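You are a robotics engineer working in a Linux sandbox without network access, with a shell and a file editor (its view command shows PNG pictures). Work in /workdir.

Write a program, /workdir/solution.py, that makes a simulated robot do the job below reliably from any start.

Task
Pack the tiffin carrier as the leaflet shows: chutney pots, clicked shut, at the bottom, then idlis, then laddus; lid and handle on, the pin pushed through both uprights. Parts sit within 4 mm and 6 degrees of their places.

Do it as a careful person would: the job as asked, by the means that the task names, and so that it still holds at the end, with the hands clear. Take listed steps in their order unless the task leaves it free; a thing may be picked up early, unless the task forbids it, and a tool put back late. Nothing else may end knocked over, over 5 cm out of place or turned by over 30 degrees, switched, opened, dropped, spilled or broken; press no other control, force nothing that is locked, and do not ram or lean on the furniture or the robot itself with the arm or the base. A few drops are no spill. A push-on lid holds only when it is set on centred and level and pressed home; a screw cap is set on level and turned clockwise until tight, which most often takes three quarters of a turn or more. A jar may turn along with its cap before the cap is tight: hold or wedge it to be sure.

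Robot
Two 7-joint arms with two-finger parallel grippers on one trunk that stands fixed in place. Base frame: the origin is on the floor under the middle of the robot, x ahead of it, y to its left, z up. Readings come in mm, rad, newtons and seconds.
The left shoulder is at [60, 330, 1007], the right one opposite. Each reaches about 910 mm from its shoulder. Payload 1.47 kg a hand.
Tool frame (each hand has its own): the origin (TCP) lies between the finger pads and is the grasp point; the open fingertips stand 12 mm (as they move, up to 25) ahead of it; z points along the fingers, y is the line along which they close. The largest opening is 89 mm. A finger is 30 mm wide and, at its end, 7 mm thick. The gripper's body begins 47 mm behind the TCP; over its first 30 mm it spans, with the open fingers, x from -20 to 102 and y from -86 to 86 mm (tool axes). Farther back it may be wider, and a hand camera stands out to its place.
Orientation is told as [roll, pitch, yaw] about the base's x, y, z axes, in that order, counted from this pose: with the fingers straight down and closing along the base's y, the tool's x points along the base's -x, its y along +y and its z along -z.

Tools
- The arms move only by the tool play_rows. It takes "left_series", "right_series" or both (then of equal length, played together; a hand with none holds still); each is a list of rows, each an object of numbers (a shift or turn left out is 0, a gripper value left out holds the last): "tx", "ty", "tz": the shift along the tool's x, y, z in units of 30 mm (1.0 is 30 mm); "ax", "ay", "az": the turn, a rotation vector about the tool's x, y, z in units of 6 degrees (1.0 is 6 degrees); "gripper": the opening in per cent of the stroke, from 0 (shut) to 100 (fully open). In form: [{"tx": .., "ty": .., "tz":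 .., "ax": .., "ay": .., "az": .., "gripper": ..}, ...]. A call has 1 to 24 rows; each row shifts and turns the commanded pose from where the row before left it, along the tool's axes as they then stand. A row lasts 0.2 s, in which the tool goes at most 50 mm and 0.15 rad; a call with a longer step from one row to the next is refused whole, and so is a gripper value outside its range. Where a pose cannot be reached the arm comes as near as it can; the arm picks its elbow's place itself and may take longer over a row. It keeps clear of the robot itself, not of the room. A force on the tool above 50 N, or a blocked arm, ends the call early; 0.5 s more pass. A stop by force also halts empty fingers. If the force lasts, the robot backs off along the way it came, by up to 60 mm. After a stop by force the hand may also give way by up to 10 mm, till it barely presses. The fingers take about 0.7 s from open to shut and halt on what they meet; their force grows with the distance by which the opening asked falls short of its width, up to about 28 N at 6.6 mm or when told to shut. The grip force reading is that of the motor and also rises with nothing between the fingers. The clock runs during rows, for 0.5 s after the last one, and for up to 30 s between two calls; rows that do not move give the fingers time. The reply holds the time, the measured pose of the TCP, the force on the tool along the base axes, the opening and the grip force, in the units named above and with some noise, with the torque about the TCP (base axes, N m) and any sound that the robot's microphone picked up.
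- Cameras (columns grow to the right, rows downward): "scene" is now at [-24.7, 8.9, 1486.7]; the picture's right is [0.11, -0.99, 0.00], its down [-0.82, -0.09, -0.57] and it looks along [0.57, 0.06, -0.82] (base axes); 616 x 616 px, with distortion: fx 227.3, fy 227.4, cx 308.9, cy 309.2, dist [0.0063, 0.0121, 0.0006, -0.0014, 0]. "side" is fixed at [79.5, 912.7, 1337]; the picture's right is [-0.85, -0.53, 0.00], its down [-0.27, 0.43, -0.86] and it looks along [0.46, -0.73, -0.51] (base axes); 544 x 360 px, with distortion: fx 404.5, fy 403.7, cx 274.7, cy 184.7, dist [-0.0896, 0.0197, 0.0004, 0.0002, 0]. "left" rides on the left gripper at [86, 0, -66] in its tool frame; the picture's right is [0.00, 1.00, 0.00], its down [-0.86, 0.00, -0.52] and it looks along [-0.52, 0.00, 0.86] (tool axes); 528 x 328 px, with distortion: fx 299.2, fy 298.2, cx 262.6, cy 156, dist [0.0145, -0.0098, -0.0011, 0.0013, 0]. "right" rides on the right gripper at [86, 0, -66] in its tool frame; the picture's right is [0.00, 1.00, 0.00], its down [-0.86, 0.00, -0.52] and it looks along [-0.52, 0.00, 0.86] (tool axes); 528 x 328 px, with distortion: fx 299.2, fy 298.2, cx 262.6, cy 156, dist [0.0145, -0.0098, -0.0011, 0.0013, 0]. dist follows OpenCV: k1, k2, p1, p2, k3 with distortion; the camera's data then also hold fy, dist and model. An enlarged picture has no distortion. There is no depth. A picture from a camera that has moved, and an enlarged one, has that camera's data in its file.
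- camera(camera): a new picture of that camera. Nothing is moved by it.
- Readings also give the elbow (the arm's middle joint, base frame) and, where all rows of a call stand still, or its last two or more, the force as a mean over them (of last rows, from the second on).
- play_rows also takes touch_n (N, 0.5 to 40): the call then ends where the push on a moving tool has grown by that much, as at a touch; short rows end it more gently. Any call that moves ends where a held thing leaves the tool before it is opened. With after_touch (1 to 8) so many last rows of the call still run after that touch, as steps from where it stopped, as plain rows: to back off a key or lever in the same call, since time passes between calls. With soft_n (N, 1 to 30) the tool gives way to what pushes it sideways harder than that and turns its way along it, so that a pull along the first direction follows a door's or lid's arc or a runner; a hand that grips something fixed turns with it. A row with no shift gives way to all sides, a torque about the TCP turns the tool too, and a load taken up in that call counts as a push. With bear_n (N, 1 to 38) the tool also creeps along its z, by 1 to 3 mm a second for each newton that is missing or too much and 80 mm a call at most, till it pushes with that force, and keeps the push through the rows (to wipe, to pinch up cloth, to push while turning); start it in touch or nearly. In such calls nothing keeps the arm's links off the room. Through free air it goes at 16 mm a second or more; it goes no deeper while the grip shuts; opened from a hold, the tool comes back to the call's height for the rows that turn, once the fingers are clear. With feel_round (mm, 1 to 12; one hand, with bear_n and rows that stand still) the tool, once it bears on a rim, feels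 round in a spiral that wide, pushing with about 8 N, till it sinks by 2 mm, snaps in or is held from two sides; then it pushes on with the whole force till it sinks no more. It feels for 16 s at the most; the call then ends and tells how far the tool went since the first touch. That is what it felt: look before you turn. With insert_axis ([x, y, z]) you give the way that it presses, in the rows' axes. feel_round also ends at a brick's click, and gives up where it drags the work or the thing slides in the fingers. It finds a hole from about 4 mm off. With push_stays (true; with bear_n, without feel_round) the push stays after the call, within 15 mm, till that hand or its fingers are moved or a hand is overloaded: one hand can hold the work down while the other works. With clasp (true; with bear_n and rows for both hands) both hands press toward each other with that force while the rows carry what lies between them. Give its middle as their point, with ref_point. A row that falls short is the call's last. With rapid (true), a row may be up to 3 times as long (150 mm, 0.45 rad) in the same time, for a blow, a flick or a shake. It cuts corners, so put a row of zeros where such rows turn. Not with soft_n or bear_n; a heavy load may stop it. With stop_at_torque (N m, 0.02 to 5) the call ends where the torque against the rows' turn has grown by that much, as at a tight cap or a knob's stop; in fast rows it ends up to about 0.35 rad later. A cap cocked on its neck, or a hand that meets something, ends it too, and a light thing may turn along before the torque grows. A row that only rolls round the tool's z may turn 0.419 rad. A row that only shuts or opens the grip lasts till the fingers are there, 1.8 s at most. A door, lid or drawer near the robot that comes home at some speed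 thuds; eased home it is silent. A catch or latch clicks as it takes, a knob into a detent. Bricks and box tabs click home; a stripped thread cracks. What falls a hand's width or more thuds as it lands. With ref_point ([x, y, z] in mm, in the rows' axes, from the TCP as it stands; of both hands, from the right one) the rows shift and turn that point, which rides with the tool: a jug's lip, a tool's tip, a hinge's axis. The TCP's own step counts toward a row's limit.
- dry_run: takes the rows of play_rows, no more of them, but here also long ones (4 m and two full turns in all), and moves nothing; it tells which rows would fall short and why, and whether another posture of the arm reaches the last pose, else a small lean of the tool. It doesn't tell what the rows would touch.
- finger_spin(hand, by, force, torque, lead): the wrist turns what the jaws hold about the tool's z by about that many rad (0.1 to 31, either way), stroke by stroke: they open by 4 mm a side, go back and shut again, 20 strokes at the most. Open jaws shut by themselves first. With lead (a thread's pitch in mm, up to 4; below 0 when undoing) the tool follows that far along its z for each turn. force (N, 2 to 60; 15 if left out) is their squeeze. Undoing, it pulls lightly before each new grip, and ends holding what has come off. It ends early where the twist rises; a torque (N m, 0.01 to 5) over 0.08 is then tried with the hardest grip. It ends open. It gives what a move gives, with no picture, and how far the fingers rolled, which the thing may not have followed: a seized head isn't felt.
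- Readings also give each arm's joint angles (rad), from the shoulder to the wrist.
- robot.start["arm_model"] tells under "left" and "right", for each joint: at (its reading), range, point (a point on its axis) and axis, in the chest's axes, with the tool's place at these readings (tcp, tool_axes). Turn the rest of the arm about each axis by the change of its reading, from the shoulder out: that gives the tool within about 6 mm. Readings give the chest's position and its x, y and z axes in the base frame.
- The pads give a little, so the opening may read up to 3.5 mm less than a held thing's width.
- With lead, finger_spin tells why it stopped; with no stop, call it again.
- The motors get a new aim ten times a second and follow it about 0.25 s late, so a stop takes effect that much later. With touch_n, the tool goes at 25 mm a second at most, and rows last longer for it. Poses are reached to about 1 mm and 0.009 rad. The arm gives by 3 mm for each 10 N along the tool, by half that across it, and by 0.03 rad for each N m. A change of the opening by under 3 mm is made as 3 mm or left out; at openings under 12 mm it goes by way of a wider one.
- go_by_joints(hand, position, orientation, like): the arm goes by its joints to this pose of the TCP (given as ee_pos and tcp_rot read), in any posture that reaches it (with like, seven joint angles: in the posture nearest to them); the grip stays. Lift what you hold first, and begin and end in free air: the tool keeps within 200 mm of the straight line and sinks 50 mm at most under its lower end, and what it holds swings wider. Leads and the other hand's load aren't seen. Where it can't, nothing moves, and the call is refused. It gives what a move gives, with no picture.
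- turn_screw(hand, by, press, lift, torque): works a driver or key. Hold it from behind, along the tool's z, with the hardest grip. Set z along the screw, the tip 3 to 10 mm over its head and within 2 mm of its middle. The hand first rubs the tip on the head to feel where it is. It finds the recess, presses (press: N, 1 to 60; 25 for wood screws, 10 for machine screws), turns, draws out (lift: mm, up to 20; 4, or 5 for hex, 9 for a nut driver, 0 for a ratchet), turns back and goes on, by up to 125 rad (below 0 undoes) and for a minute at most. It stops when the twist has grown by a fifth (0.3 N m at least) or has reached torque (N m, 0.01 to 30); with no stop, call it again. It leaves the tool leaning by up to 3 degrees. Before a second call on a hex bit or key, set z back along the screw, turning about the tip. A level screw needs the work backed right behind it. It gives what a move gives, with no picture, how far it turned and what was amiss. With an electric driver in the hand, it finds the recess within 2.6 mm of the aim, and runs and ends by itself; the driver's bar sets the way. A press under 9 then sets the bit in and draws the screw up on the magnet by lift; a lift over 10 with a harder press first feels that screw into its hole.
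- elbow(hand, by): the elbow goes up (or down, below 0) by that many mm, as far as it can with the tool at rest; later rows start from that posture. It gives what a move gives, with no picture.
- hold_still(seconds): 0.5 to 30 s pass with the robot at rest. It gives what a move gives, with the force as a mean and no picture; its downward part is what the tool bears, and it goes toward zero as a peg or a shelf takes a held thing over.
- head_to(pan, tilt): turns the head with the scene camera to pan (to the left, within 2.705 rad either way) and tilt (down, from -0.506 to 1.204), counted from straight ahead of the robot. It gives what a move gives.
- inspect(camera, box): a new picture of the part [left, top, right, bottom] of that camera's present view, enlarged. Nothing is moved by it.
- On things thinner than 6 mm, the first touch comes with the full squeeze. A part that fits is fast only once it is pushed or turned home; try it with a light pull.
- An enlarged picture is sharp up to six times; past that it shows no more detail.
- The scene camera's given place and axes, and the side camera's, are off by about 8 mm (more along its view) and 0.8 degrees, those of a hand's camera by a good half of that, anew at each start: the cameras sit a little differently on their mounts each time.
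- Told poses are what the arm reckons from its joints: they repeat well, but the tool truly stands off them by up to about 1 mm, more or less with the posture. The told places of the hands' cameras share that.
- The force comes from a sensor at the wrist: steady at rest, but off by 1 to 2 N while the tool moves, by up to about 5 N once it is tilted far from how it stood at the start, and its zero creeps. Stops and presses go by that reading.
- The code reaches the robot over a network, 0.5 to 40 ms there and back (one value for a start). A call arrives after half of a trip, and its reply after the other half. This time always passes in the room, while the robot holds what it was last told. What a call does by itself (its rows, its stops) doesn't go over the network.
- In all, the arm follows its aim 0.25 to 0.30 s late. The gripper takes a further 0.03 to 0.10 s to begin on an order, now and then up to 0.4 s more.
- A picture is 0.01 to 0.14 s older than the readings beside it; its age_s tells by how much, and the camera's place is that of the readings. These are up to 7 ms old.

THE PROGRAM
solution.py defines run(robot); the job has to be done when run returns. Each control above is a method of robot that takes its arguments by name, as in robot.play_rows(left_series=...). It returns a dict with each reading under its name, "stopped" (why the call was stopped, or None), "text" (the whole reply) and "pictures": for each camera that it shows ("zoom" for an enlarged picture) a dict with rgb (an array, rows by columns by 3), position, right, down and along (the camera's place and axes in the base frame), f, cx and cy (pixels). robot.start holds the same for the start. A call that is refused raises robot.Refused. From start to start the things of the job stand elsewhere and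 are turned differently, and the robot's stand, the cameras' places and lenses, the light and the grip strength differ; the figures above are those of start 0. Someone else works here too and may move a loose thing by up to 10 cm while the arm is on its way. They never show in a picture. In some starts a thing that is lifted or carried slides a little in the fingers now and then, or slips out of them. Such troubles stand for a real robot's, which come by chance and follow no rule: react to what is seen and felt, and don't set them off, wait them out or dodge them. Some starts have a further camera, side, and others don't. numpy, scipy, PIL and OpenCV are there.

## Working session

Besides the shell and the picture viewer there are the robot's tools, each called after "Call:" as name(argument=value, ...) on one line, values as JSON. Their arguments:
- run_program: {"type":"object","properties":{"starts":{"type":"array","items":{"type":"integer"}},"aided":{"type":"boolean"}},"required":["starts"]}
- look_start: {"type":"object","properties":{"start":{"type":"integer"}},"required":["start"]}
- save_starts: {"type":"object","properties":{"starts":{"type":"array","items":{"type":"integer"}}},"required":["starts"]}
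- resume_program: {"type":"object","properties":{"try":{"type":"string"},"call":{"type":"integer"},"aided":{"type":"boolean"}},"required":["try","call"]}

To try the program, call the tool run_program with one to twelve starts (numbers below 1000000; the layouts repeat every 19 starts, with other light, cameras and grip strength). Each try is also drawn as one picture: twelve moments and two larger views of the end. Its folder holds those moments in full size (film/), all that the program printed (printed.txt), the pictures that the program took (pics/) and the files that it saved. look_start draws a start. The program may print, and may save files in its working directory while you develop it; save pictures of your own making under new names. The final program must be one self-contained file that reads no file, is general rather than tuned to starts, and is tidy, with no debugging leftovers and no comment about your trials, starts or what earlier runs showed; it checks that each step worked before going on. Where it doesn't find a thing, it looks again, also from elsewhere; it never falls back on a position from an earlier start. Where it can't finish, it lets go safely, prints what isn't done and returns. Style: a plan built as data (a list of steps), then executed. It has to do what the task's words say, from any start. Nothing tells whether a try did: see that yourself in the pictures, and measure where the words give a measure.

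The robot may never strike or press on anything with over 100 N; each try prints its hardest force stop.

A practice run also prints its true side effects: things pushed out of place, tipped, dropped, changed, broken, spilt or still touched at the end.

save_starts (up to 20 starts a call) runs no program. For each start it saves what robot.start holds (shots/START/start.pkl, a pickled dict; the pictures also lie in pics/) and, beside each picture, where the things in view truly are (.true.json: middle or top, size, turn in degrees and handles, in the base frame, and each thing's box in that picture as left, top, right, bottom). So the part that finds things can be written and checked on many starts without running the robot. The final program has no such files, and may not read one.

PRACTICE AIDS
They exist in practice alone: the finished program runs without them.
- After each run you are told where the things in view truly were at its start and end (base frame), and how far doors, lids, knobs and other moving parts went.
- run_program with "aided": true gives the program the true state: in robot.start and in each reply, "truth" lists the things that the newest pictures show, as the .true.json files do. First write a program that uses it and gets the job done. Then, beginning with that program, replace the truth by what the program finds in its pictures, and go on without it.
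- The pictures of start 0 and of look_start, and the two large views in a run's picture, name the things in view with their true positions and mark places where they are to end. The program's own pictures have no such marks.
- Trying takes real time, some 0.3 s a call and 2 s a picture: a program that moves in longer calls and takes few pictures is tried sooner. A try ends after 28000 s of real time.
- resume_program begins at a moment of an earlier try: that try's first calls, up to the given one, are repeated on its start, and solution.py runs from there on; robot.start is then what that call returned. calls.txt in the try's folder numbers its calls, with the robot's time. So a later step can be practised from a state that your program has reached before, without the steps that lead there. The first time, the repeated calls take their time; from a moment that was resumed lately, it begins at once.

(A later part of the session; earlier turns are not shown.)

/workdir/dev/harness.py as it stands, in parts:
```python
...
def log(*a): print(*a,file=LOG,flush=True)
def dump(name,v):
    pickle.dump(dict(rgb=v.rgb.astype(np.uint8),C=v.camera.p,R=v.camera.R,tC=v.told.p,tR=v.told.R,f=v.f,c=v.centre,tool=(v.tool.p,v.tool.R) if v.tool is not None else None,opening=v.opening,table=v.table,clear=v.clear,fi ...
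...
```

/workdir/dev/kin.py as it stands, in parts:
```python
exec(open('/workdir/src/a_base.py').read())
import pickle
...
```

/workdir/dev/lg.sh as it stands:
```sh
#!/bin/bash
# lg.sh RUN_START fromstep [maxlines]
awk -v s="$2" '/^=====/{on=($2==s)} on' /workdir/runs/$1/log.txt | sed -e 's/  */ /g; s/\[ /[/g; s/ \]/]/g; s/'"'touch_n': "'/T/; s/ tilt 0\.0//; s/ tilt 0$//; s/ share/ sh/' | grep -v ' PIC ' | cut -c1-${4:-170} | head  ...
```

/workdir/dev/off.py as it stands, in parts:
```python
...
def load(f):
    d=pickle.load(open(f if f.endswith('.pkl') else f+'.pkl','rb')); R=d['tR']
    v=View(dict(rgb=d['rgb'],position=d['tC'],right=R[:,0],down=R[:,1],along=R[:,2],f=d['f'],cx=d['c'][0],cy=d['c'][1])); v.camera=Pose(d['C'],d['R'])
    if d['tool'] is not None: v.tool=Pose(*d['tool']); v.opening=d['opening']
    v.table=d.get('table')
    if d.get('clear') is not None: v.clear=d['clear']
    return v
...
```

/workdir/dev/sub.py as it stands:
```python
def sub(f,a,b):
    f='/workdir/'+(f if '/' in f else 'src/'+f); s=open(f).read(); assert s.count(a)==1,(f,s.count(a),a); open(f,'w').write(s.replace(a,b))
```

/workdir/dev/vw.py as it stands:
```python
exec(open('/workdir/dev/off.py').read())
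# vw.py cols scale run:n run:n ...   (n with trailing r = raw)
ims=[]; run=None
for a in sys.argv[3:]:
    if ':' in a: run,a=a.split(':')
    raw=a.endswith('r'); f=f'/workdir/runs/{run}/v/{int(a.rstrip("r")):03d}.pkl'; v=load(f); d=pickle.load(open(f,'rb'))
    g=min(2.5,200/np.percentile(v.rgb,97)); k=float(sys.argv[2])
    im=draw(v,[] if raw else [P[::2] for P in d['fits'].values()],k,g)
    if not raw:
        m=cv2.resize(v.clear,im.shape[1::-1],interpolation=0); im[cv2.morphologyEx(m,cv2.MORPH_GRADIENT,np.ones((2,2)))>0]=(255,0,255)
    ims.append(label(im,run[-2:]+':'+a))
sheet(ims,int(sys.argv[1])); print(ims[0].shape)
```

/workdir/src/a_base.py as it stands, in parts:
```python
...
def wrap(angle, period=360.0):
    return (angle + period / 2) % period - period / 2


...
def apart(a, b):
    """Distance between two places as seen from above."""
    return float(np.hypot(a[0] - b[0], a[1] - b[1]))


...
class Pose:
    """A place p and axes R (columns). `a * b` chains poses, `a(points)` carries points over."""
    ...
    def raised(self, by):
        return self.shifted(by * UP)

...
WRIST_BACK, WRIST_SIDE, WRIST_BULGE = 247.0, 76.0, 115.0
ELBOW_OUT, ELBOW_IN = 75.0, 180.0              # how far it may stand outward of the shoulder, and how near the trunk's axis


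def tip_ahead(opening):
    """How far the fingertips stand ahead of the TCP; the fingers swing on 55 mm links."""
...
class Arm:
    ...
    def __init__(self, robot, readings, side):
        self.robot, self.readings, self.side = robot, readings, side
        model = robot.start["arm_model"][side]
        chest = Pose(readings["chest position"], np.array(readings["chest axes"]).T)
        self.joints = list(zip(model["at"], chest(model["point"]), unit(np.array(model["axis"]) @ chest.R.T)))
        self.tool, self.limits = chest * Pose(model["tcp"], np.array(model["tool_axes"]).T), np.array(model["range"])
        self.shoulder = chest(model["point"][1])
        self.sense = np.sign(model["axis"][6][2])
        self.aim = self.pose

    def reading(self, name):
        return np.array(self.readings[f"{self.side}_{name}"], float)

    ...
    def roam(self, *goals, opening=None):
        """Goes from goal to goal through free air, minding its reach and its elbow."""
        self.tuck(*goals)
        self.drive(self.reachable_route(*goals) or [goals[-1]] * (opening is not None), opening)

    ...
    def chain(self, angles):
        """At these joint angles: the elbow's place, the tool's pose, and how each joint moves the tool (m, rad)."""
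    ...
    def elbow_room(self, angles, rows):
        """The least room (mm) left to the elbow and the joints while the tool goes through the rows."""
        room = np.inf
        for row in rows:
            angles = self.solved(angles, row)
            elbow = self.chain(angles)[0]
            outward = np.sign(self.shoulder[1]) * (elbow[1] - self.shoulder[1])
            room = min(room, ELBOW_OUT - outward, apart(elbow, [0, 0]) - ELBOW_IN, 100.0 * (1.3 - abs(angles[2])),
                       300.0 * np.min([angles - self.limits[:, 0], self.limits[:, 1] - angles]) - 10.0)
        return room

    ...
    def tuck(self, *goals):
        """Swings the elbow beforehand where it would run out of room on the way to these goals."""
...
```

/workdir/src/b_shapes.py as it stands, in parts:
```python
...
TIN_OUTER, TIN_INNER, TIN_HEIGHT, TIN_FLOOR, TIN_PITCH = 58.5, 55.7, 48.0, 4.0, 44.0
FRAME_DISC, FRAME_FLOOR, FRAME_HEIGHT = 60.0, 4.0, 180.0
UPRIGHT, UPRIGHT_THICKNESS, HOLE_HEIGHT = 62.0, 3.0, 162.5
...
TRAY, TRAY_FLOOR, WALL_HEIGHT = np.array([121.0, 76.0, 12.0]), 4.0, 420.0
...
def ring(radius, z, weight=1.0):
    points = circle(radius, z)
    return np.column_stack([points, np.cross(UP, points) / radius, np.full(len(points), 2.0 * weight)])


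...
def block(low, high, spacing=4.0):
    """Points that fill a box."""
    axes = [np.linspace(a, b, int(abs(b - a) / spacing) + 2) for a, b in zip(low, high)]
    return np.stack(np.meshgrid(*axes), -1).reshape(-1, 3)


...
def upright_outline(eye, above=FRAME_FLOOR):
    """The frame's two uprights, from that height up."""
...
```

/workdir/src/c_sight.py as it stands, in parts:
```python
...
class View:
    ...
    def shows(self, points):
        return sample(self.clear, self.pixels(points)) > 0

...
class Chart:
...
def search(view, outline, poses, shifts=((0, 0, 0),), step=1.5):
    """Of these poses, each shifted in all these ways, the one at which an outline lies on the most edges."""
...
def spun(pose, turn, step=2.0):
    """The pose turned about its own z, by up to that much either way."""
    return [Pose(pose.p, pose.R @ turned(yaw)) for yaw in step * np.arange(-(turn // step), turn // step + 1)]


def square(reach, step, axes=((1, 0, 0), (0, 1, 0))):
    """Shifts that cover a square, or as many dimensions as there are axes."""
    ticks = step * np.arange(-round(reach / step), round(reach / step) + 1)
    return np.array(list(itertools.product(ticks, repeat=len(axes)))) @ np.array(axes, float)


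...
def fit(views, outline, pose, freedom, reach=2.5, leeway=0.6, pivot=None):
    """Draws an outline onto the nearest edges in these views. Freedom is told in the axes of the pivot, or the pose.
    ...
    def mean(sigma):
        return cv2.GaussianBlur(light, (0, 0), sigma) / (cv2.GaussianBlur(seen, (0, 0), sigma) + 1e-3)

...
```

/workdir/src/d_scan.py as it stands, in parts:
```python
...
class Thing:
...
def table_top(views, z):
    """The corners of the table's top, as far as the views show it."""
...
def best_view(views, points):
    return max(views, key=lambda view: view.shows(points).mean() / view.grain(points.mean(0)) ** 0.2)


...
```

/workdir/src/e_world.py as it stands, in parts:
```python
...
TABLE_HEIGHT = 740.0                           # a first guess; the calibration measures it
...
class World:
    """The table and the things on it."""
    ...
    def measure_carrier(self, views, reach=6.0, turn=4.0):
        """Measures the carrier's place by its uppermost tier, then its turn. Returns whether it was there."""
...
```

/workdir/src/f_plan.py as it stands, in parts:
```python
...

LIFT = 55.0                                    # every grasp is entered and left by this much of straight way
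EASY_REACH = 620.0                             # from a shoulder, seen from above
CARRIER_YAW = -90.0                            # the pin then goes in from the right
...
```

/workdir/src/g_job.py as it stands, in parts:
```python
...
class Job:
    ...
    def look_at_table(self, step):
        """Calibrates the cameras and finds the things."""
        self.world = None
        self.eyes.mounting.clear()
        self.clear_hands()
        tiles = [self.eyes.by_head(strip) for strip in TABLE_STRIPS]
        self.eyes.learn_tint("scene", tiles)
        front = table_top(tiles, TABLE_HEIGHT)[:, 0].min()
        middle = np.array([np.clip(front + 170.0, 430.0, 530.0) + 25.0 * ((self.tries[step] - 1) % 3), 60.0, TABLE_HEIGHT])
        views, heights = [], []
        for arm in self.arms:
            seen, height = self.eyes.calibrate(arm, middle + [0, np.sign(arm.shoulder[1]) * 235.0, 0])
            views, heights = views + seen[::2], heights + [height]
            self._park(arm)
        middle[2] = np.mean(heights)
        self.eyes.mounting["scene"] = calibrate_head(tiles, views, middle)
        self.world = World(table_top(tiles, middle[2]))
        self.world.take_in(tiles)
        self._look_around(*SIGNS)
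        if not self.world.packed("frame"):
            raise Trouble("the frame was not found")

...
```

```bash
cd /workdir; python3 - <<'E'
exec(open('dev/sub.py').read())
sub('src/a_base.py','''ELBOW_OUT, ELBOW_IN = 75.0, 180.0              # how far it may stand outward of the shoulder, and how near the trunk's axis
''','''ELBOW_OUT, ELBOW_IN = 75.0, 180.0              # how far it may stand outward of the shoulder, and how near the trunk's axis
ELBOW_BULGES = ((0.0, 125.0), (100.0, 62.0))   # balls along the elbow's axis that have to clear the wall: offset, radius
LIFT = 55.0                                    # every grasp is entered and left by this much of straight way
''')
sub('src/f_plan.py','''LIFT = 55.0                                    # every grasp is entered and left by this much of straight way
''','')
sub('src/a_base.py','''        self.aim = self.pose

    def reading''','''        self.aim = self.pose
        self.ledge = np.array([-np.inf, 0.0])  # y and z of the top edge of the wall on the right, once it has been seen

    def reading''')
sub('src/a_base.py','''            elbow = self.chain(angles)[0]
            outward = np.sign(self.shoulder[1]) * (elbow[1] - self.shoulder[1])
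            room = min(room, ELBOW_OUT - outward, apart(elbow, [0, 0]) - ELBOW_IN, 100.0 * (1.3 - abs(angles[2])),
                       300.0 * np.min([angles - self.limits[:, 0], self.limits[:, 1] - angles]) - 10.0)
''','''            elbow, _, rates = self.chain(angles)
            outward, to_wall = np.sign(self.shoulder[1]) * (elbow[1] - self.shoulder[1]), -np.sign(rates[4, 3]) * rates[3:, 3]
            room = min(room, ELBOW_OUT - outward, apart(elbow, [0, 0]) - ELBOW_IN, 100.0 * (1.3 - abs(angles[2])),
                       300.0 * np.min([angles - self.limits[:, 0], self.limits[:, 1] - angles]) - 10.0,
                       *(np.linalg.norm(np.maximum((elbow + offset * to_wall)[1:] - self.ledge, 0)) - radius
                         for offset, radius in ELBOW_BULGES))
''')
sub('src/a_base.py','''        self.tuck(*goals)
''','''        self.tuck(*goals, goals[-1].raised(-LIFT))
''')
sub('src/g_job.py','''        front = table_top(tiles, TABLE_HEIGHT)[:, 0].min()
''','''        front, right = table_top(tiles, TABLE_HEIGHT)[:, :2].min(0)
        self.arms[1].ledge = np.array([right, TABLE_HEIGHT + WALL_HEIGHT])
''')
E
dev/lg.sh 042_start58 13 200 190 | grep -v "hold \[" | grep -v " play [lr] [0-9]* t" | cut -c1-150
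```

```text
===== 13 pack idli 3 try 0 call 543 t 904.8 cpu 133
 plan idli [791.2 -194.4 743.7] None 3.0 s
 plan idli [791.2 -194.4 743.7] ('right', array([170.5, 16. , 0.]), array([-45., 16., 0.]), np.float64(6.2)) 1.6 s
 plan idli [547.3 -100.2 739.7] ('left', array([-117., -12., -0.]), array([-118.1, -12. , 0.]), np.float64(9.8)) 3.1 s
 fit <lambda> [791.1 -195.3 743.7] yaw 98.5 d [-0.1 -0.4 0.] sup 0.97 sh 1.00 ERR idli [-0.9 -1.3 -0.3] 1
548 play r 10 {T4.0} t 923.1 [784.9 -193.9 774.3] [170.6 15.9 0.1] F [-0.5 0.5 0.] w 56.8 0.0 E319,-233,1116 
 short 0.4
563 play r 10 {T2.5} t 947.9 [551.7 -104.9 770.8] [-44.9 15.8 -0.1] F [-0.2 -0.4 0.3] w 45.1 0.9 E259,-278,1221 
 short 0.4
 plan idli [547.2 -100.5 739.7] ('left', array([-117., -12., 0.]), array([-118.1, -12. , 0.]), np.float64(9.8)) 3.0 s
 fit <lambda> [547.3 -101. 739.7] yaw -117.0 d [0.1 0. 0.] sup 0.87 sh 1.00 ERR idli [-0.7 -1. -0.3] 0
572 play l 10 {T4.0} t 969.1 [550.9 -95.2 769.2] [-116.9 -11.9 -0.1] F [0.1 0.5 0.4] w 56.8 0.0 E293,224,1159 
 short -0.0
 fit rim [564.8 140.7 787.7] yaw -88.2 d [0.3 0.3 0.] sup 0.70 sh 0.60 ERR tin [-1.2 -0.3 -0.3] 2
 fit upright [566.8 140.1 739.7] yaw -88.1 d [-0.2 0. 0.] sup 0.15 sh 0.17 ERR frame [1.8 -0.9 -0.3] 2
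 fit rim [565.5 139.8 787.7] yaw -88.2 d [0.2 0.1 0.] sup 0.69 sh 0.49 ERR tin [-0.5 -1.2 -0.3] 2
 fit upright [567.7 139.2 739.7] yaw -88.1 d [0. 0. 0.] sup 0.00 sh 0.00 ERR frame [2.7 -1.8 -0.3] 2
593 play l 12 {T2.5} t 994.9 [555.4 118.2 821.8] [-117.9 -11.9 0.1] F [0.1 0. 0.9] w 44.9 2.1 E236,318,1246 
 short -0.1
 fit rim [565.8 140.2 787.7] yaw -88.2 d [-0.2 0.4 0.] sup 0.65 sh 1.00 ERR tin [-0.2 -0.8 -0.3] 2
 fit upright [567.3 140.1 739.7] yaw -91.9 d [-0.7 0.5 0.] sup 0.50 sh 1.00 ERR frame [2.3 -0.9 -0.3] -2
 fit <lambda> [597.4 140.7 791.7] yaw 178.1 d [0. 0.6 0.] sup 0.77 sh 1.00 ERR idli [0.4 -0.3 -0.3] -5
 check pack idli 1 seen [1.5 1.4 -0.] TRUE [2.7 0. 0.] yaw -87.0 tilt 0 
 fit <lambda> [551.9 164.4 791.7] yaw -169.9 d [0.4 0.1 0.] sup 0.95 sh 1.00 ERR idli [0.9 -1.6 -0.3] -5
 check pack idli 2 seen [-1. 1.6 0.] TRUE [-0.6 -0.4 0.] yaw -75.0 tilt 0 
 fit <lambda> [554.5 113.2 791.7] yaw -121.7 d [0.3 -0.1 0.] sup 0.76 sh 1.00 ERR idli [1.5 -0.8 -0.3] -4
 CHECK pack idli 3 seen [0.1 4. 0.] TRUE [0.1 3.1 0.] yaw -28.0 tilt 0 FAR
!!! TROUBLE the idli is not seen to sit in its place
===== 13 pack idli 3 try 1 call 599 t 1002.2 cpu 144
 fit rim [564.8 139.3 787.7] yaw -92.0 d [0.8 0.1 0.] sup 0.70 sh 0.45 ERR tin [-1.2 -1.7 -0.3] -2
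 fit upright [566.4 139.5 739.7] yaw -89.7 d [0.1 0.5 0.] sup 0.49 sh 0.50 ERR frame [1.4 -1.5 -0.3] 0
 fit rim [565.6 140.3 787.7] yaw -89.9 d [-0.2 0.1 0.] sup 0.66 sh 1.00 ERR tin [-0.4 -0.7 -0.3] 0
 fit upright [567.1 140.1 739.7] yaw -91.6 d [-0.1 -0.5 0.] sup 0.51 sh 1.00 ERR frame [2.1 -0.9 -0.3] -2
 fit <lambda> [597.4 140.7 791.7] yaw 178.3 d [0.2 0.5 0.] sup 0.78 sh 1.00 ERR idli [0.4 -0.3 -0.3] -5
 check pack idli 1 seen [1.7 1.4 -0.] TRUE [2.7 0. 0.] yaw -87.0 tilt 0 
 fit <lambda> [551.9 164.5 791.7] yaw -169.7 d [0.3 0.1 0.] sup 0.94 sh 1.00 ERR idli [0.9 -1.5 -0.3] -5
 check pack idli 2 seen [-1.1 1.3 0.] TRUE [-0.6 -0.4 0.] yaw -75.0 tilt 0 
 fit <lambda> [554.6 113.2 791.7] yaw -121.5 d [0.2 0.1 0.] sup 0.72 sh 1.00 ERR idli [1.6 -0.8 -0.3] -4
 CHECK pack idli 3 seen [-0.1 4.2 0.] TRUE [0.1 3.1 0.] yaw -28.0 tilt 0 FAR
 plan idli [554.6 113.2 791.7] None 2.5 s
 fit rim [566.5 140.6 787.7] yaw -91.8 d [-0.1 0.3 0.] sup 0.75 sh 1.00 ERR tin [0.5 -0.4 -0.3] -2
 fit upright [567.8 140.8 739.7] yaw -92.2 d [-0.2 0.3 0.] sup 0.68 sh 1.00 ERR frame [2.8 -0.2 -0.3] -2
 fit rim [566.4 140.6 787.7] yaw -92.4 d [-0.1 -0.1 0.] sup 0.71 sh 0.99 ERR tin [0.4 -0.4 -0.3] -2
 fit upright [567.9 140.9 739.7] yaw -92.2 d [0.2 0.1 0.] sup 0.66 sh 0.66 ERR frame [2.9 -0.1 -0.3] -2
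613 play l 9 {T4.0} t 1027.6 [569.8 203. 911.6] [177.8 -0.2 0.] F [0. 0.4 0.4] w 25.5 0.1 E183,324,1278 
 short -0.6
616 play l 8 {T4.0} t 1034.1 [481.5 213.4 913.9] [179.6 0. -0.1] F [-0.1 0.3 -7.7] w 3.3 25.5 E96,314,1302 ['stopped in row 5 ']
 short 2.7
 fit rim [478.5 153.3 787.7] yaw -90.1 d [0.1 0.4 0.] sup 0.80 sh 1.00 ERR tin [0.5 0.3 -0.3] -0
 fit upright [480.2 153.6 739.7] yaw -92.7 d [0.1 -0. 0.] sup 0.71 sh 1.00 ERR frame [3.2 -0.4 -0.3] -2
!!! TROUBLE no hand can bring the idli to its place
===== 13 pack idli 3 try 2 call 620 t 1037.6 cpu 155
 fit rim [477. 151.5 787.7] yaw -92.8 d [0.3 0.5 0.] sup 0.77 sh 0.50 ERR tin [-1. -1.5 -0.3] -3
 fit upright [478.1 151.7 739.7] yaw -90.1 d [-0.6 -0. 0.] sup 0.58 sh 0.50 ERR frame [1.1 -2.3 -0.3] 1
 fit rim [477.8 152.8 787.7] yaw -90.3 d [-0.3 -0.2 0.] sup 0.79 sh 1.00 ERR tin [-0.2 -0.2 -0.3] -0
 fit upright [477.7 152.8 739.7] yaw -90.1 d [-1.1 -0.2 0.] sup 0.73 sh 1.00 ERR frame [0.7 -1.2 -0.3] 1
 fit <lambda> [509.7 153.3 791.7] yaw 179.8 d [0.2 0.4 0.] sup 0.73 sh 1.00 ERR idli [0.7 -0.7 -0.3] -3
 check pack idli 1 seen [2.7 0.6 0.] TRUE [2.7 0.6 0.] yaw -86.0 tilt 0 
 fit <lambda> [464.1 177.2 791.7] yaw -168.2 d [0.2 0.1 0.] sup 0.92 sh 1.00 ERR idli [0.1 -0.8 -0.3] -2
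 check pack idli 2 seen [-1.4 -0.3 0.] TRUE [-2. -0.3 0.] yaw -75.0 tilt 0 
 fit <lambda> [467. 126. 791.7] yaw -120.0 d [0. 0.1 0.] sup 0.75 sh 1.00 ERR idli [1. -1. -0.3] -2
 CHECK pack idli 3 seen [-0.7 4.1 0.] TRUE [-0.5 4.5 0.] yaw -27.0 tilt 0 FAR
 plan idli [467. 126. 791.7] ('left', array([-120., -8., 0.]), array([-120.1, -8. , 0.]), np.float64(16.7)) 2.4 s
 fit <lambda> [465.3 125.3 791.7] yaw -120.0 d [-0.6 -0.2 0.] sup 0.78 sh 1.00 ERR idli [-0.7 -1.7 -0.3] -2
632 play l 10 {T4.0} t 1059.3 [467.6 129.5 855.5] [-120.2 -8.2 0.2] F [0.3 -0.2 2.1] w 51.9 0.8 E153,329,1290 ['stopped in row 5 ']
 short 35.0
!!! TROUBLE the fingers met something on their way to the idli
===== 13 pack idli 3 try 3 call 632 t 1059.3 cpu 164
 fit rim [477.1 151.5 787.7] yaw -90.3 d [-0.1 -0.1 0.] sup 0.77 sh 0.50 ERR tin [-0.9 -1.5 -0.3] -0
 fit upright [477.7 151.6 739.7] yaw -90.3 d [0.7 0.1 0.] sup 0.58 sh 0.50 ERR frame [0.7 -2.4 -0.3] 1
 fit rim [478.1 152.1 787.7] yaw -90.5 d [0.5 0.1 0.] sup 0.63 sh 1.00 ERR tin [0.1 -0.9 -0.3] -0
 fit upright [478.8 152.9 739.7] yaw -88.7 d [0.1 0.6 0.] sup 0.54 sh 1.00 ERR frame [1.8 -1.1 -0.3] 2
 fit <lambda> [509.7 153.1 791.7] yaw -178.8 d [0.1 -0.3 0.] sup 0.85 sh 1.00 ERR idli [-0.3 -0.9 -0.3] -2
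 check pack idli 1 seen [1.9 -0.1 0.] TRUE [3.7 0.6 0.] yaw -86.0 tilt 0 
 fit <lambda> [464. 176.9 791.7] yaw -166.8 d [0.2 -0.2 0.] sup 0.85 sh 1.00 ERR idli [0. -1.1 -0.3] -2
 check pack idli 2 seen [-0.9 -0.4 0.] TRUE [-2. -0.3 0.] yaw -74.0 tilt 0 
 fit <lambda> [466.6 125.7 791.7] yaw -118.6 d [0.2 -0.2 0.] sup 0.92 sh 1.00 ERR idli [0.6 -1.3 -0.3] -1
 CHECK pack idli 3 seen [-0.1 2.5 0.] TRUE [-0.5 4.5 0.] yaw -27.0 tilt 0 
```

```bash
cd /workdir; cat > /tmp/s1.py <<'E'
import re,glob,sys,numpy as np,collections
num=lambda s:np.array([float(x) for x in s.split()])
U=collections.defaultdict(list); F=collections.defaultdict(list)
for f in sorted(sum((glob.glob(f'runs/{a}/log.txt') for a in sys.argv[1:]),[])):
    last={}; cam=None
    for l in open(f):
        if l.startswith('====='): st=int(l.split()[1])
        m=re.match(r'\d+ PIC (scene|left|right)',l)
        if m: cam=m[1]
        m=re.search(r'fit upright.*sup ([\d.]+) share ([\d.]+) ERR frame \[(.*?)\] (-?\d+)',l)
        if m and float(m[2])>0.25 and float(m[1])>0.32: U['head' if cam=='scene' else 'hand',0 if st<3 else 1 if st<11 else 2 if st<15 else 3].append([*num(m[3])[:2],float(m[4])])
        m=re.search(r'(?i)check (\w+ \w*\s?(pot|cap|idli|laddu) \d) seen \[(.*?)\] TRUE \[(.*?)\]',l)
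        if m: last[m[1]]=(m[2],num(m[3])[:2],num(m[4])[:2],f[5:16])
    for k,v in last.items(): F[v[0]].append(v[1:])
np.set_printoptions(precision=1,suppress=True,linewidth=200)
for k in sorted(U): a=np.array(U[k]); print(k,len(a),'mean',a.mean(0),'sd',a.std(0),'p95',np.percentile(abs(a),95,axis=0))
for k,v in F.items():
    s=np.array([x[0] for x in v]); t=np.array([x[1] for x in v]); d=np.linalg.norm(t,axis=1)
    print(k,len(v),'true mean',t.mean(0),'sd',t.std(0),'seen-true sd',(s-t).std(0),'worst',[(round(d[i],1),v[i][2]) for i in np.argsort(-d)[:6]])
E
python3 /tmp/s1.py '041*' '042*' | sed 's/np.float64//g'
```

```text
('hand', 0) 97 mean [-0.3  0.1  0.1] sd [0.7 0.7 0.4] p95 [1.3 1.4 1. ]
('hand', 1) 256 mean [-0.2 -0.   0. ] sd [0.7 0.6 0.5] p95 [1.3 1.2 1. ]
('hand', 2) 153 mean [-0.1 -0.   0.1] sd [1.  0.7 0.8] p95 [2.2 1.3 2. ]
('hand', 3) 193 mean [-0.3 -0.1 -0. ] sd [0.7 0.7 0.6] p95 [1.4 1.4 1. ]
('head', 0) 1 mean [0.1 0.  2. ] sd [0. 0. 0.] p95 [0.1 0.  2. ]
('head', 1) 10 mean [-0.5 -0.3  0.4] sd [1.  0.7 1.3] p95 [1.9 1.5 2.5]
('head', 2) 12 mean [ 0.8 -0.9  0.1] sd [0.4 1.1 0.5] p95 [1.4 2.3 1. ]
('head', 3) 14 mean [ 0.3 -0.6  0.4] sd [1.4 1.3 0.8] p95 [2.4 2.3 1.3]
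pot 51 true mean [ 0.3 -0.1] sd [1.  1.1] seen-true sd [0.7 0.8] worst [((3.3), '042_start58'), ((3.2), '042_start58'), ((2.8), '041_start41'), ((2.4), '041_start53'), ((2.4), '042_start55'), ((2.3), '041_start53')]
cap 51 true mean [ 0.1 -0.1] sd [1.3 1.1] seen-true sd [0.9 0.7] worst [((3.9), '041_start41'), ((3.4), '042_start58'), ((3.0), '042_start58'), ((2.9), '042_start56'), ((2.8), '042_start56'), ((2.6), '041_start46')]
idli 51 true mean [0.2 0.2] sd [1.1 1. ] seen-true sd [0.6 0.6] worst [((4.5), '042_start58'), ((3.7), '042_start58'), ((3.0), '041_start53'), ((2.3), '041_start41'), ((2.1), '041_start54'), ((2.0), '042_start58')]
laddu 51 true mean [0.1 0. ] sd [0.8 0.7] seen-true sd [0.5 0.5] worst [((2.4), '042_start70'), ((2.3), '042_start61'), ((2.1), '041_start41'), ((1.9), '041_start41'), ((1.7), '042_start59'), ((1.6), '042_start56')]
```

```bash
cd /workdir; ls runs/042_start58/v | awk -F. '$1>=590 && $1<650' | tr '\n' ' '; python3 dev/vw.py 2 1.6 042_start58:599 606 611 642 2>&1 | tail -1
```

```text
591.pkl 599.pkl 601.pkl 602.pkl 603.pkl 606.pkl 609.pkl 612.pkl 620.pkl 622.pkl 623.pkl 624.pkl 627.pkl 631.pkl 637.pkl 638.pkl 639.pkl 642.pkl 645.pkl 649.pkl FileNotFoundError: [Errno 2] No such file or directory: '/workdir/runs/042_start58/v/611.pkl'
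```

```bash
cd /workdir; python3 dev/vw.py 2 1.6 042_start58:599 606 612 642 2>&1 | tail -1
```

```text
(525, 845, 3)
```

View /tmp/a.png

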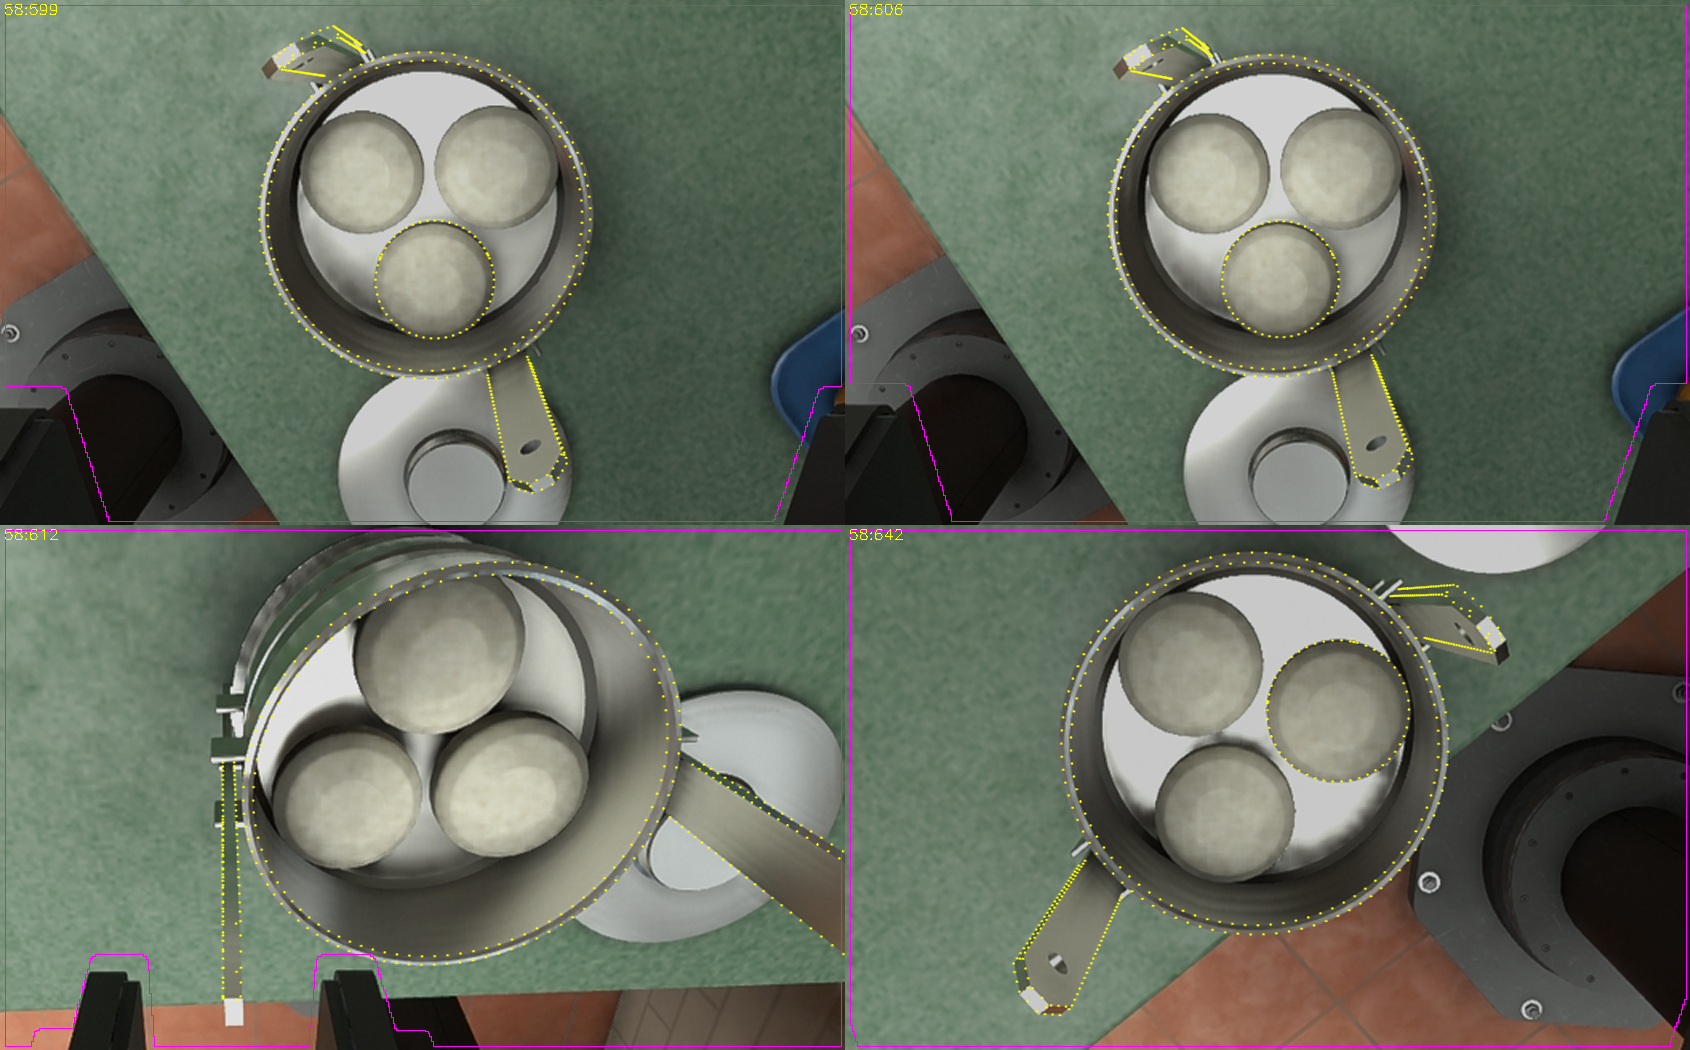

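```bash
cd /workdir; cat /tmp/q1.py | head -30; cat > /tmp/u1.py <<'E'
exec(open('/workdir/dev/off.py').read())
import re,time
def cases(pats):
    for d in sorted(sum((glob.glob('runs/'+p) for p in pats),[])):
        if not os.path.exists(d+'/state02.pkl'): continue
        top=pickle.load(open(d+'/state02.pkl','rb'))['top']; L=open(d+'/log.txt').read().split('\n'); st=0
        for i,l in enumerate(L):
            if l.startswith('====='): st=int(l.split()[1])
            m=re.match(r'(\d+) PIC aim',l)
            if m and 2<st<19:
                nxt=[x for x in L[i+1:i+4] if 'fit upright' in x]
                if nxt and 'fit rim' in L[i+1] and float(re.search(r'share ([\d.]+)',nxt[0])[1])>0.25: yield d,int(m[1]),top,st
def setup(d,n,top):
    f=f'{d}/v/{n:03d}.pkl'; v=load(f); D=pickle.load(open(f,'rb')); w=World(top); w.things=[Thing(a,Pose(p,R),b) for a,p,R,b in D['world']]
    T=D['truth']; T=T['things'] if isinstance(T,dict) else T; F=[t for t in T if 'frame' in t['name']]
    return v,w,F and F[0]
E
cat > /tmp/u2.py <<'E'
exec(open('/tmp/u1.py').read())
def variant(mode):
  def mu(self, views, turn, needed):
    tier, frame = self.tier, self.frame
    above = FRAME_FLOOR if tier is frame else tier.pose.p[2] - self.z + (TIN_HEIGHT if tier.kind == "tin" else 6.0)
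    outline, pose = functools.partial(upright_outline, above=above), frame.pose
    tops = [pose(block([x, -7, 174], [x, 7, FRAME_HEIGHT])) for x in (-UPRIGHT, UPRIGHT)]
    shows_turn = tier is frame or all(best_view(views, top).shows(top).mean() > 0.4 for top in tops)
    self.st=shows_turn
    play=1.0; free=(play, play, 0, 0, 0, 3.0 if shows_turn else 0.01); v=views[0]
    mid=Pose([*tier.pose.p[:2],self.z],pose.R)
    if not shows_turn: r=fit(views, outline, pose, free, reach=2.0)
    elif mode==0: r=fit(views, outline, search(v,outline,spun(pose,turn,1.0)), free, reach=2.0)
    elif mode==1: r=fit(views, outline, search(v,outline,spun(mid,turn,1.0),square(2,1.0,pose.R.T[:2]),1.0), free, reach=1.2)
    elif mode==2: r=fit(views, outline, search(v,outline,spun(mid,turn,0.5),square(2.5,0.5,pose.R.T[:2]),0.5), free, reach=0.8,leeway=0.4)
    elif mode==3: r=fit(views, outline, search(v,outline,spun(mid,turn,0.7),square(2.1,0.7,pose.R.T[:2]),0.7), free, reach=1.0,leeway=0.5)
    frame.pose=r[0]; self.sup=r[1]; return True
  return mu
out=[]
for d,n,top,st in cases(['041*','042*']):
    row=[]
    for mode in range(4):
        v,w,F=setup(d,n,top)
        if not F: break
        World.measure_uprights=variant(mode); t=time.time()
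        if not w.measure_carrier([v],7.0) or not w.st: break
        row.append([*(w.frame.pose.p[:2]-F['centre'][:2]),wrap(w.frame.pose.yaw-F['yaw'],180),w.sup,time.time()-t])
    else: out.append((d,n,st,np.array(row)))
pickle.dump(out,open('/tmp/u2.pkl','wb'))
A=np.array([o[3] for o in out]); np.set_printoptions(precision=2,suppress=True,linewidth=200)
for m in range(4):
    a=A[:,m]; e=np.hypot(a[:,0],a[:,1]); print(m,len(a),'sd',a[:,:3].std(0),'sup',a[:,3].mean(),np.sort(a[:,3])[:5],'t',a[:,4].mean(),'n pos>2',(e>2).sum(),'n yaw>1.3',(abs(a[:,2])>1.3).sum())
E
time python3 /tmp/u2.py
```

```text
exec(open('/workdir/dev/off.py').read())
import re
np.set_printoptions(precision=1,suppress=True,linewidth=200)
def world_of(d,top):
    w=World(top); w.things=[Thing(a,Pose(p,R),b) for a,p,R,b in d['world']]; return w
def overlooks(pat='04[01]_*'):
  for run in sorted(glob.glob('/workdir/runs/'+pat)):
    top=pickle.load(open(run+'/state02.pkl','rb'))['top']; n=None; seen=set(); step=0
    for l in open(run+'/log.txt'):
        if l.startswith('====='): step=int(l.split()[1])
        m=re.match(r'(\d+) PIC (left|right)',l)
        if m: n=int(m[1])
        if 'CHECK' in l and n not in seen and step in (3,4,5,11,12,13,15,16,17):
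            seen.add(n); f=f'{run}/v/{n:03d}.pkl'; d=pickle.load(open(f,'rb')); T=d['truth']; T=T['things'] if isinstance(T,dict) else T
            if not T: continue
            v=load(f); w=world_of(d,top)
            if not w.measure_carrier([v]): continue
            tins=[t for t in T if 'tin' in t['name'].split() and apart(t['centre'],w.tier.pose.p)<6]
            pairs=[]
            for th in w.contents:
                c=[t for t in T if th.kind in t['name'].split() and apart(t['centre'],th.pose.p)<9]
                if c: pairs.append((th,np.array([*c[0]['centre'][:2],th.pose.p[2]])))
            yield run[-11:],n,v,w,pairs
if __name__=='__main__':
    ims=[]
    for run,n,v,w,pairs in overlooks('041_start4[68]'):
        if (run[-2:],n) in (('48',394),('48',170)):
            k=3; im=draw(v,[],k,min(2.5,230/np.percentile(v.rgb,99))); im2=im.copy()
            for th,p in pairs:
                P=Pose(p); S=P(OUTLINES[th.kind](P.inverse()(v.camera.p))[::3,:3])
0 395 sd [0.73 0.64 0.57] sup 0.6477205263705834 [0.16 0.37 0.39 0.39 0.4 ] t 0.08853447950339016 n pos>2 14 n yaw>1.3 13
1 395 sd [0.76 0.63 0.61] sup 0.6541199773437398 [0.42 0.43 0.43 0.45 0.45] t 0.09094918951203551 n pos>2 12 n yaw>1.3 22
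2 395 sd [0.74 0.62 0.66] sup 0.6339203424330202 [0.37 0.39 0.4  0.4  0.42] t 0.12815326437165467 n pos>2 11 n yaw>1.3 23
3 395 sd [0.75 0.63 0.6 ] sup 0.6400058449560386 [0.37 0.4  0.42 0.42 0.43] t 0.09785782174219058 n pos>2 15 n yaw>1.3 18
real	2m56.987s
user	2m48.231s
sys	0m8.243s
```

```bash
cd /workdir; cat > /tmp/u3.py <<'E'
import pickle,numpy as np
np.set_printoptions(precision=1,suppress=True,linewidth=200)
out=pickle.load(open('/tmp/u2.pkl','rb'))
for d,n,st,a in out:
    if (np.hypot(a[:,0],a[:,1])>2.2).any() or (abs(a[:,2])>1.6).any(): print(d[5:],n,st,' | '.join('%4.1f %4.1f %4.1f  %.2f'%tuple(r[:4]) for r in a))
E
python3 /tmp/u3.py
```

```text
041_start46 514 16 -0.1  0.3  0.4  0.60 |  2.9 -0.0  3.2  0.51 | -0.1  0.3  0.4  0.56 |  2.2 -0.1  2.5  0.48
041_start52 307 10  0.0  0.5 -0.2  0.62 | -1.6  0.4 -1.8  0.71 | -1.6  0.4 -1.8  0.70 | -1.6  0.4 -1.8  0.70
042_start55 441 14 -0.3 -0.2  0.2  0.71 |  1.9 -0.3  2.3  0.69 |  1.9 -0.3  2.2  0.69 |  1.9 -0.3  2.2  0.69
042_start56 239 7 -0.1 -0.4  0.1  0.65 |  1.7 -0.5  1.8  0.61 | -0.1 -0.4  0.1  0.65 | -0.1 -0.4  0.1  0.65
042_start56 398 14  0.0 -0.2  0.1  0.58 |  1.0 -0.2  1.1  0.57 |  2.9 -0.3  2.9  0.60 |  2.9 -0.3  2.9  0.60
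042_start56 420 14  0.7 -0.1 -0.4  0.61 |  2.5 -0.2  1.3  0.68 |  1.7 -0.1  0.5  0.69 |  2.5 -0.3  1.3  0.68
042_start58 500 11  2.2 -0.7  2.5  0.56 | -0.3 -0.7  0.1  0.86 | -0.3 -0.7  0.1  0.85 | -0.3 -0.7  0.1  0.85
042_start58 511 11  3.0 -0.6  2.7  0.49 |  0.2 -0.6  0.1  0.63 |  0.2 -0.6  0.1  0.63 |  0.2 -0.6  0.1  0.63
042_start58 543 12  2.3 -1.2  1.9  0.37 |  0.0 -1.2 -0.1  0.70 |  0.0 -1.2 -0.1  0.69 |  0.0 -1.2 -0.1  0.69
042_start58 599 13  2.3 -0.9 -1.9  0.50 |  0.3 -1.0  0.1  0.73 |  0.3 -1.0  0.1  0.73 |  0.3 -1.0  0.1  0.73
042_start58 606 13  2.1 -0.9 -1.6  0.51 |  0.3 -0.9  0.2  0.72 |  0.3 -0.9  0.2  0.72 |  0.3 -0.9  0.2  0.72
042_start58 609 13  2.8 -0.2 -2.2  0.68 |  0.3 -0.4  0.1  0.77 |  0.2 -0.4  0.2  0.72 |  0.2 -0.4  0.2  0.74
042_start58 620 13  3.2 -0.4 -1.7  0.71 |  0.2 -0.6  1.0  0.82 |  0.2 -0.5  1.0  0.81 |  0.2 -0.6  1.0  0.81
042_start58 642 13  1.8 -1.1  2.3  0.54 |  0.2 -1.0  0.8  0.75 |  0.2 -0.9  0.9  0.75 |  0.2 -1.0  0.9  0.74
042_start59 474 14 -1.0  0.5  0.3  0.79 | -1.0  0.5  0.3  0.79 |  1.7  0.5  2.9  0.74 | -1.0  0.5  0.3  0.79
042_start59 519 16 -0.9  0.6  0.6  0.61 | -0.9  0.6  0.6  0.61 |  2.0  0.6  3.4  0.63 | -0.9  0.6  0.6  0.60
042_start59 558 17 -0.8  0.2  0.1  0.65 | -2.6  0.2 -1.4  0.67 |  2.2  0.3  2.9  0.64 | -2.6  0.2 -1.4  0.67
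042_start61 452 14 -0.1 -0.3 -0.0  0.67 | -2.7 -0.2 -2.5  0.63 | -2.1 -0.2 -1.9  0.64 | -2.7 -0.2 -2.5  0.64
042_start62 202 6  0.6  0.4 -0.9  0.58 |  0.5  2.1  2.2  0.54 |  0.6  2.1  2.2  0.54 |  0.5  2.1  2.1  0.53
042_start62 426 14  1.0  1.8  0.2  0.42 |  2.5  1.6  1.8  0.45 |  1.0  1.8  0.2  0.42 |  1.0  1.8  0.2  0.42
042_start63 128 4 -0.7  0.3  0.1  0.46 | -0.5  0.7  0.4  0.48 |  1.4  0.3  2.0  0.45 | -1.3  0.1 -0.6  0.45
042_start63 296 10 -3.3  0.8 -2.1  0.39 |  1.0  0.9  1.9  0.51 |  1.0  0.8  1.9  0.51 |  1.0  0.8  1.9  0.51
042_start63 422 14 -1.4  1.1  4.7  0.40 |  1.3  0.6  2.1  0.50 |  1.3  0.6  2.1  0.50 |  1.3  0.7  2.1  0.49
042_start64 325 10 -0.6 -0.5  0.5  0.57 |  1.6 -0.5  2.5  0.65 |  1.6 -0.4  2.5  0.66 |  1.6 -0.4  2.5  0.66
042_start64 442 14 -0.3  0.4  0.1  0.55 |  1.8  0.5  2.0  0.55 |  1.7  0.4  1.9  0.56 |  1.7  0.3  1.9  0.56
042_start64 489 16 -0.5  0.7  0.3  0.59 | -0.5  0.7  0.3  0.58 |  2.3  0.9  3.2  0.61 | -2.5  0.6 -1.6  0.50
042_start66 547 18 -0.5  1.1 -0.1  0.52 | -2.1  1.1 -1.6  0.57 | -1.1  1.1 -0.7  0.52 | -1.1  1.1 -0.7  0.52
042_start68 146 4 -1.7 -1.4 -1.1  0.52 | -1.5 -0.9 -0.9  0.47 | -1.7 -1.4 -1.1  0.53 | -1.7 -1.4 -1.2  0.52
042_start68 316 10 -0.9 -0.1 -0.2  0.47 | -3.3 -0.4 -2.4  0.51 | -0.9 -0.1 -0.2  0.47 | -3.1 -0.7 -2.2  0.51
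042_start68 384 12 -1.3 -0.5  0.8  0.39 | -2.2 -0.0  1.6  0.48 | -2.3  0.1  1.7  0.44 | -2.2  0.1  1.6  0.43
042_start68 441 14 -1.0 -0.8 -0.3  0.41 |  1.5 -0.6  2.0  0.43 |  1.3 -0.6  1.8  0.44 |  0.8 -1.0  1.4  0.50
042_start68 462 15 -0.4 -0.7 -1.4  0.42 | -0.7 -0.7 -1.7  0.42 | -0.6 -0.8 -1.7  0.42 | -0.6 -0.7 -1.7  0.42
042_start70 170 5 -0.1 -3.7  0.1  0.16 | -2.0 -1.5 -1.1  0.55 | -1.3 -0.7 -0.4  0.61 | -2.1 -1.6 -1.1  0.54
042_start70 348 10 -0.4  0.7 -0.7  0.63 |  0.3  0.9 -0.1  0.59 | -1.6  0.5 -1.8  0.59 |  0.3  1.0 -0.0  0.60
042_start70 473 14  0.4  0.7  0.1  0.54 |  2.4  0.3  1.9  0.58 |  2.4  0.3  1.9  0.56 |  2.8  0.3  2.3  0.53
042_start70 494 15 -0.6  0.3 -1.0  0.58 | -0.9  1.4  0.9  0.49 | -0.9  0.0 -1.8  0.55 | -0.8  0.3 -1.3  0.50
```

```bash
cd /workdir; cat > /tmp/u4.py <<'E'
exec(open('/tmp/u1.py').read())
def uo(eye,above,topw,hole):
    s=upright_outline(eye,above); s[s[:,2]>179.9,6]*=topw
    if hole:
        rows=[]
        for x in (-UPRIGHT,UPRIGHT):
            r=ring(3.15,0.0,hole*0.8); r=r[:,[2,1,0,5,4,3,6]]; r[:,0]=x+1.5*np.sign(eye[0]-x); r[:,2]+=HOLE_HEIGHT; rows.append(r)
        s=np.vstack([s,*rows])
    return s
def cand(self,views,mode,turn=4.0):
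    tier, frame = self.tier, self.frame
    above = tier.pose.p[2] - self.z + (TIN_HEIGHT if tier.kind == "tin" else 6.0)
    ysh,topw,hole,yfree=mode
    outline, pose = functools.partial(uo, above=above,topw=topw,hole=hole), frame.pose
    v=views[0]; mid=Pose([*tier.pose.p[:2],self.z],pose.R)
    axes=pose.R.T[:2]*[[1],[ysh]]
    return fit(views, outline, search(v,outline,spun(mid,turn,0.8),square(2,1.0,axes),1.0), (1.0,yfree,0,0,0,3), reach=1.2)
MODES=[(0.3,1,0,0.4),(0.3,2.5,0,0.4),(0.3,2.5,2,0.4),(0.3,1,3,0.4),(1,2.5,3,1),(0.0,2.5,2,0.3)]
prev=pickle.load(open('/tmp/u2.pkl','rb')); out=[]
for d,n,st,a in prev:
    top=pickle.load(open(d+'/state02.pkl','rb'))['top']; v,w,F=setup(d,n,top); World.measure_uprights=lambda *a:True
    w.measure_carrier([v],7.0); row=[]
    for m in MODES:
        p,s,_=cand(w,[v],m); row.append([*(p.p[:2]-F['centre'][:2]),wrap(p.yaw-F['yaw'],180),s,0])
    out.append((d,n,st,np.vstack([a[:1],row])))
pickle.dump(out,open('/tmp/u4.pkl','wb'))
A=np.array([o[3] for o in out]); np.set_printoptions(precision=2,suppress=True,linewidth=200)
for m in range(A.shape[1]):
    a=A[:,m]; e=np.hypot(a[:,0],a[:,1]); print(([0]+MODES)[m],'sd',a[:,:3].std(0),'sup %.2f'%a[:,3].mean(),np.sort(a[:,3])[:5],'n pos>2',(e>2).sum(),'n yaw>1.3',(abs(a[:,2])>1.3).sum(),'max',e.max().round(1),abs(a[:,2]).max().round(1))
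E
time python3 /tmp/u4.py
```

```text
0 sd [0.73 0.64 0.57] sup 0.65 [0.16 0.37 0.39 0.39 0.4 ] n pos>2 14 n yaw>1.3 13 max 3.7 4.7
(0.3, 1, 0, 0.4) sd [0.62 0.62 0.45] sup 0.65 [0.4  0.41 0.42 0.42 0.43] n pos>2 4 n yaw>1.3 4 max 2.4 2.0
(0.3, 2.5, 0, 0.4) sd [0.6  0.63 0.39] sup 0.70 [0.31 0.38 0.38 0.4  0.41] n pos>2 4 n yaw>1.3 1 max 3.7 1.5
(0.3, 2.5, 2, 0.4) sd [0.61 0.62 0.4 ] sup 0.67 [0.29 0.39 0.39 0.41 0.41] n pos>2 6 n yaw>1.3 1 max 3.7 2.1
(0.3, 1, 3, 0.4) sd [0.67 0.61 0.5 ] sup 0.62 [0.27 0.32 0.36 0.38 0.39] n pos>2 6 n yaw>1.3 6 max 2.9 4.0
(1, 2.5, 3, 1) sd [0.66 0.61 0.52] sup 0.66 [0.3  0.34 0.42 0.44 0.44] n pos>2 9 n yaw>1.3 12 max 3.0 2.7
(0.0, 2.5, 2, 0.3) sd [0.69 0.63 0.46] sup 0.66 [0.29 0.34 0.38 0.41 0.41] n pos>2 8 n yaw>1.3 7 max 3.2 2.3
real	1m40.913s
user	1m38.857s
sys	0m2.023s
```

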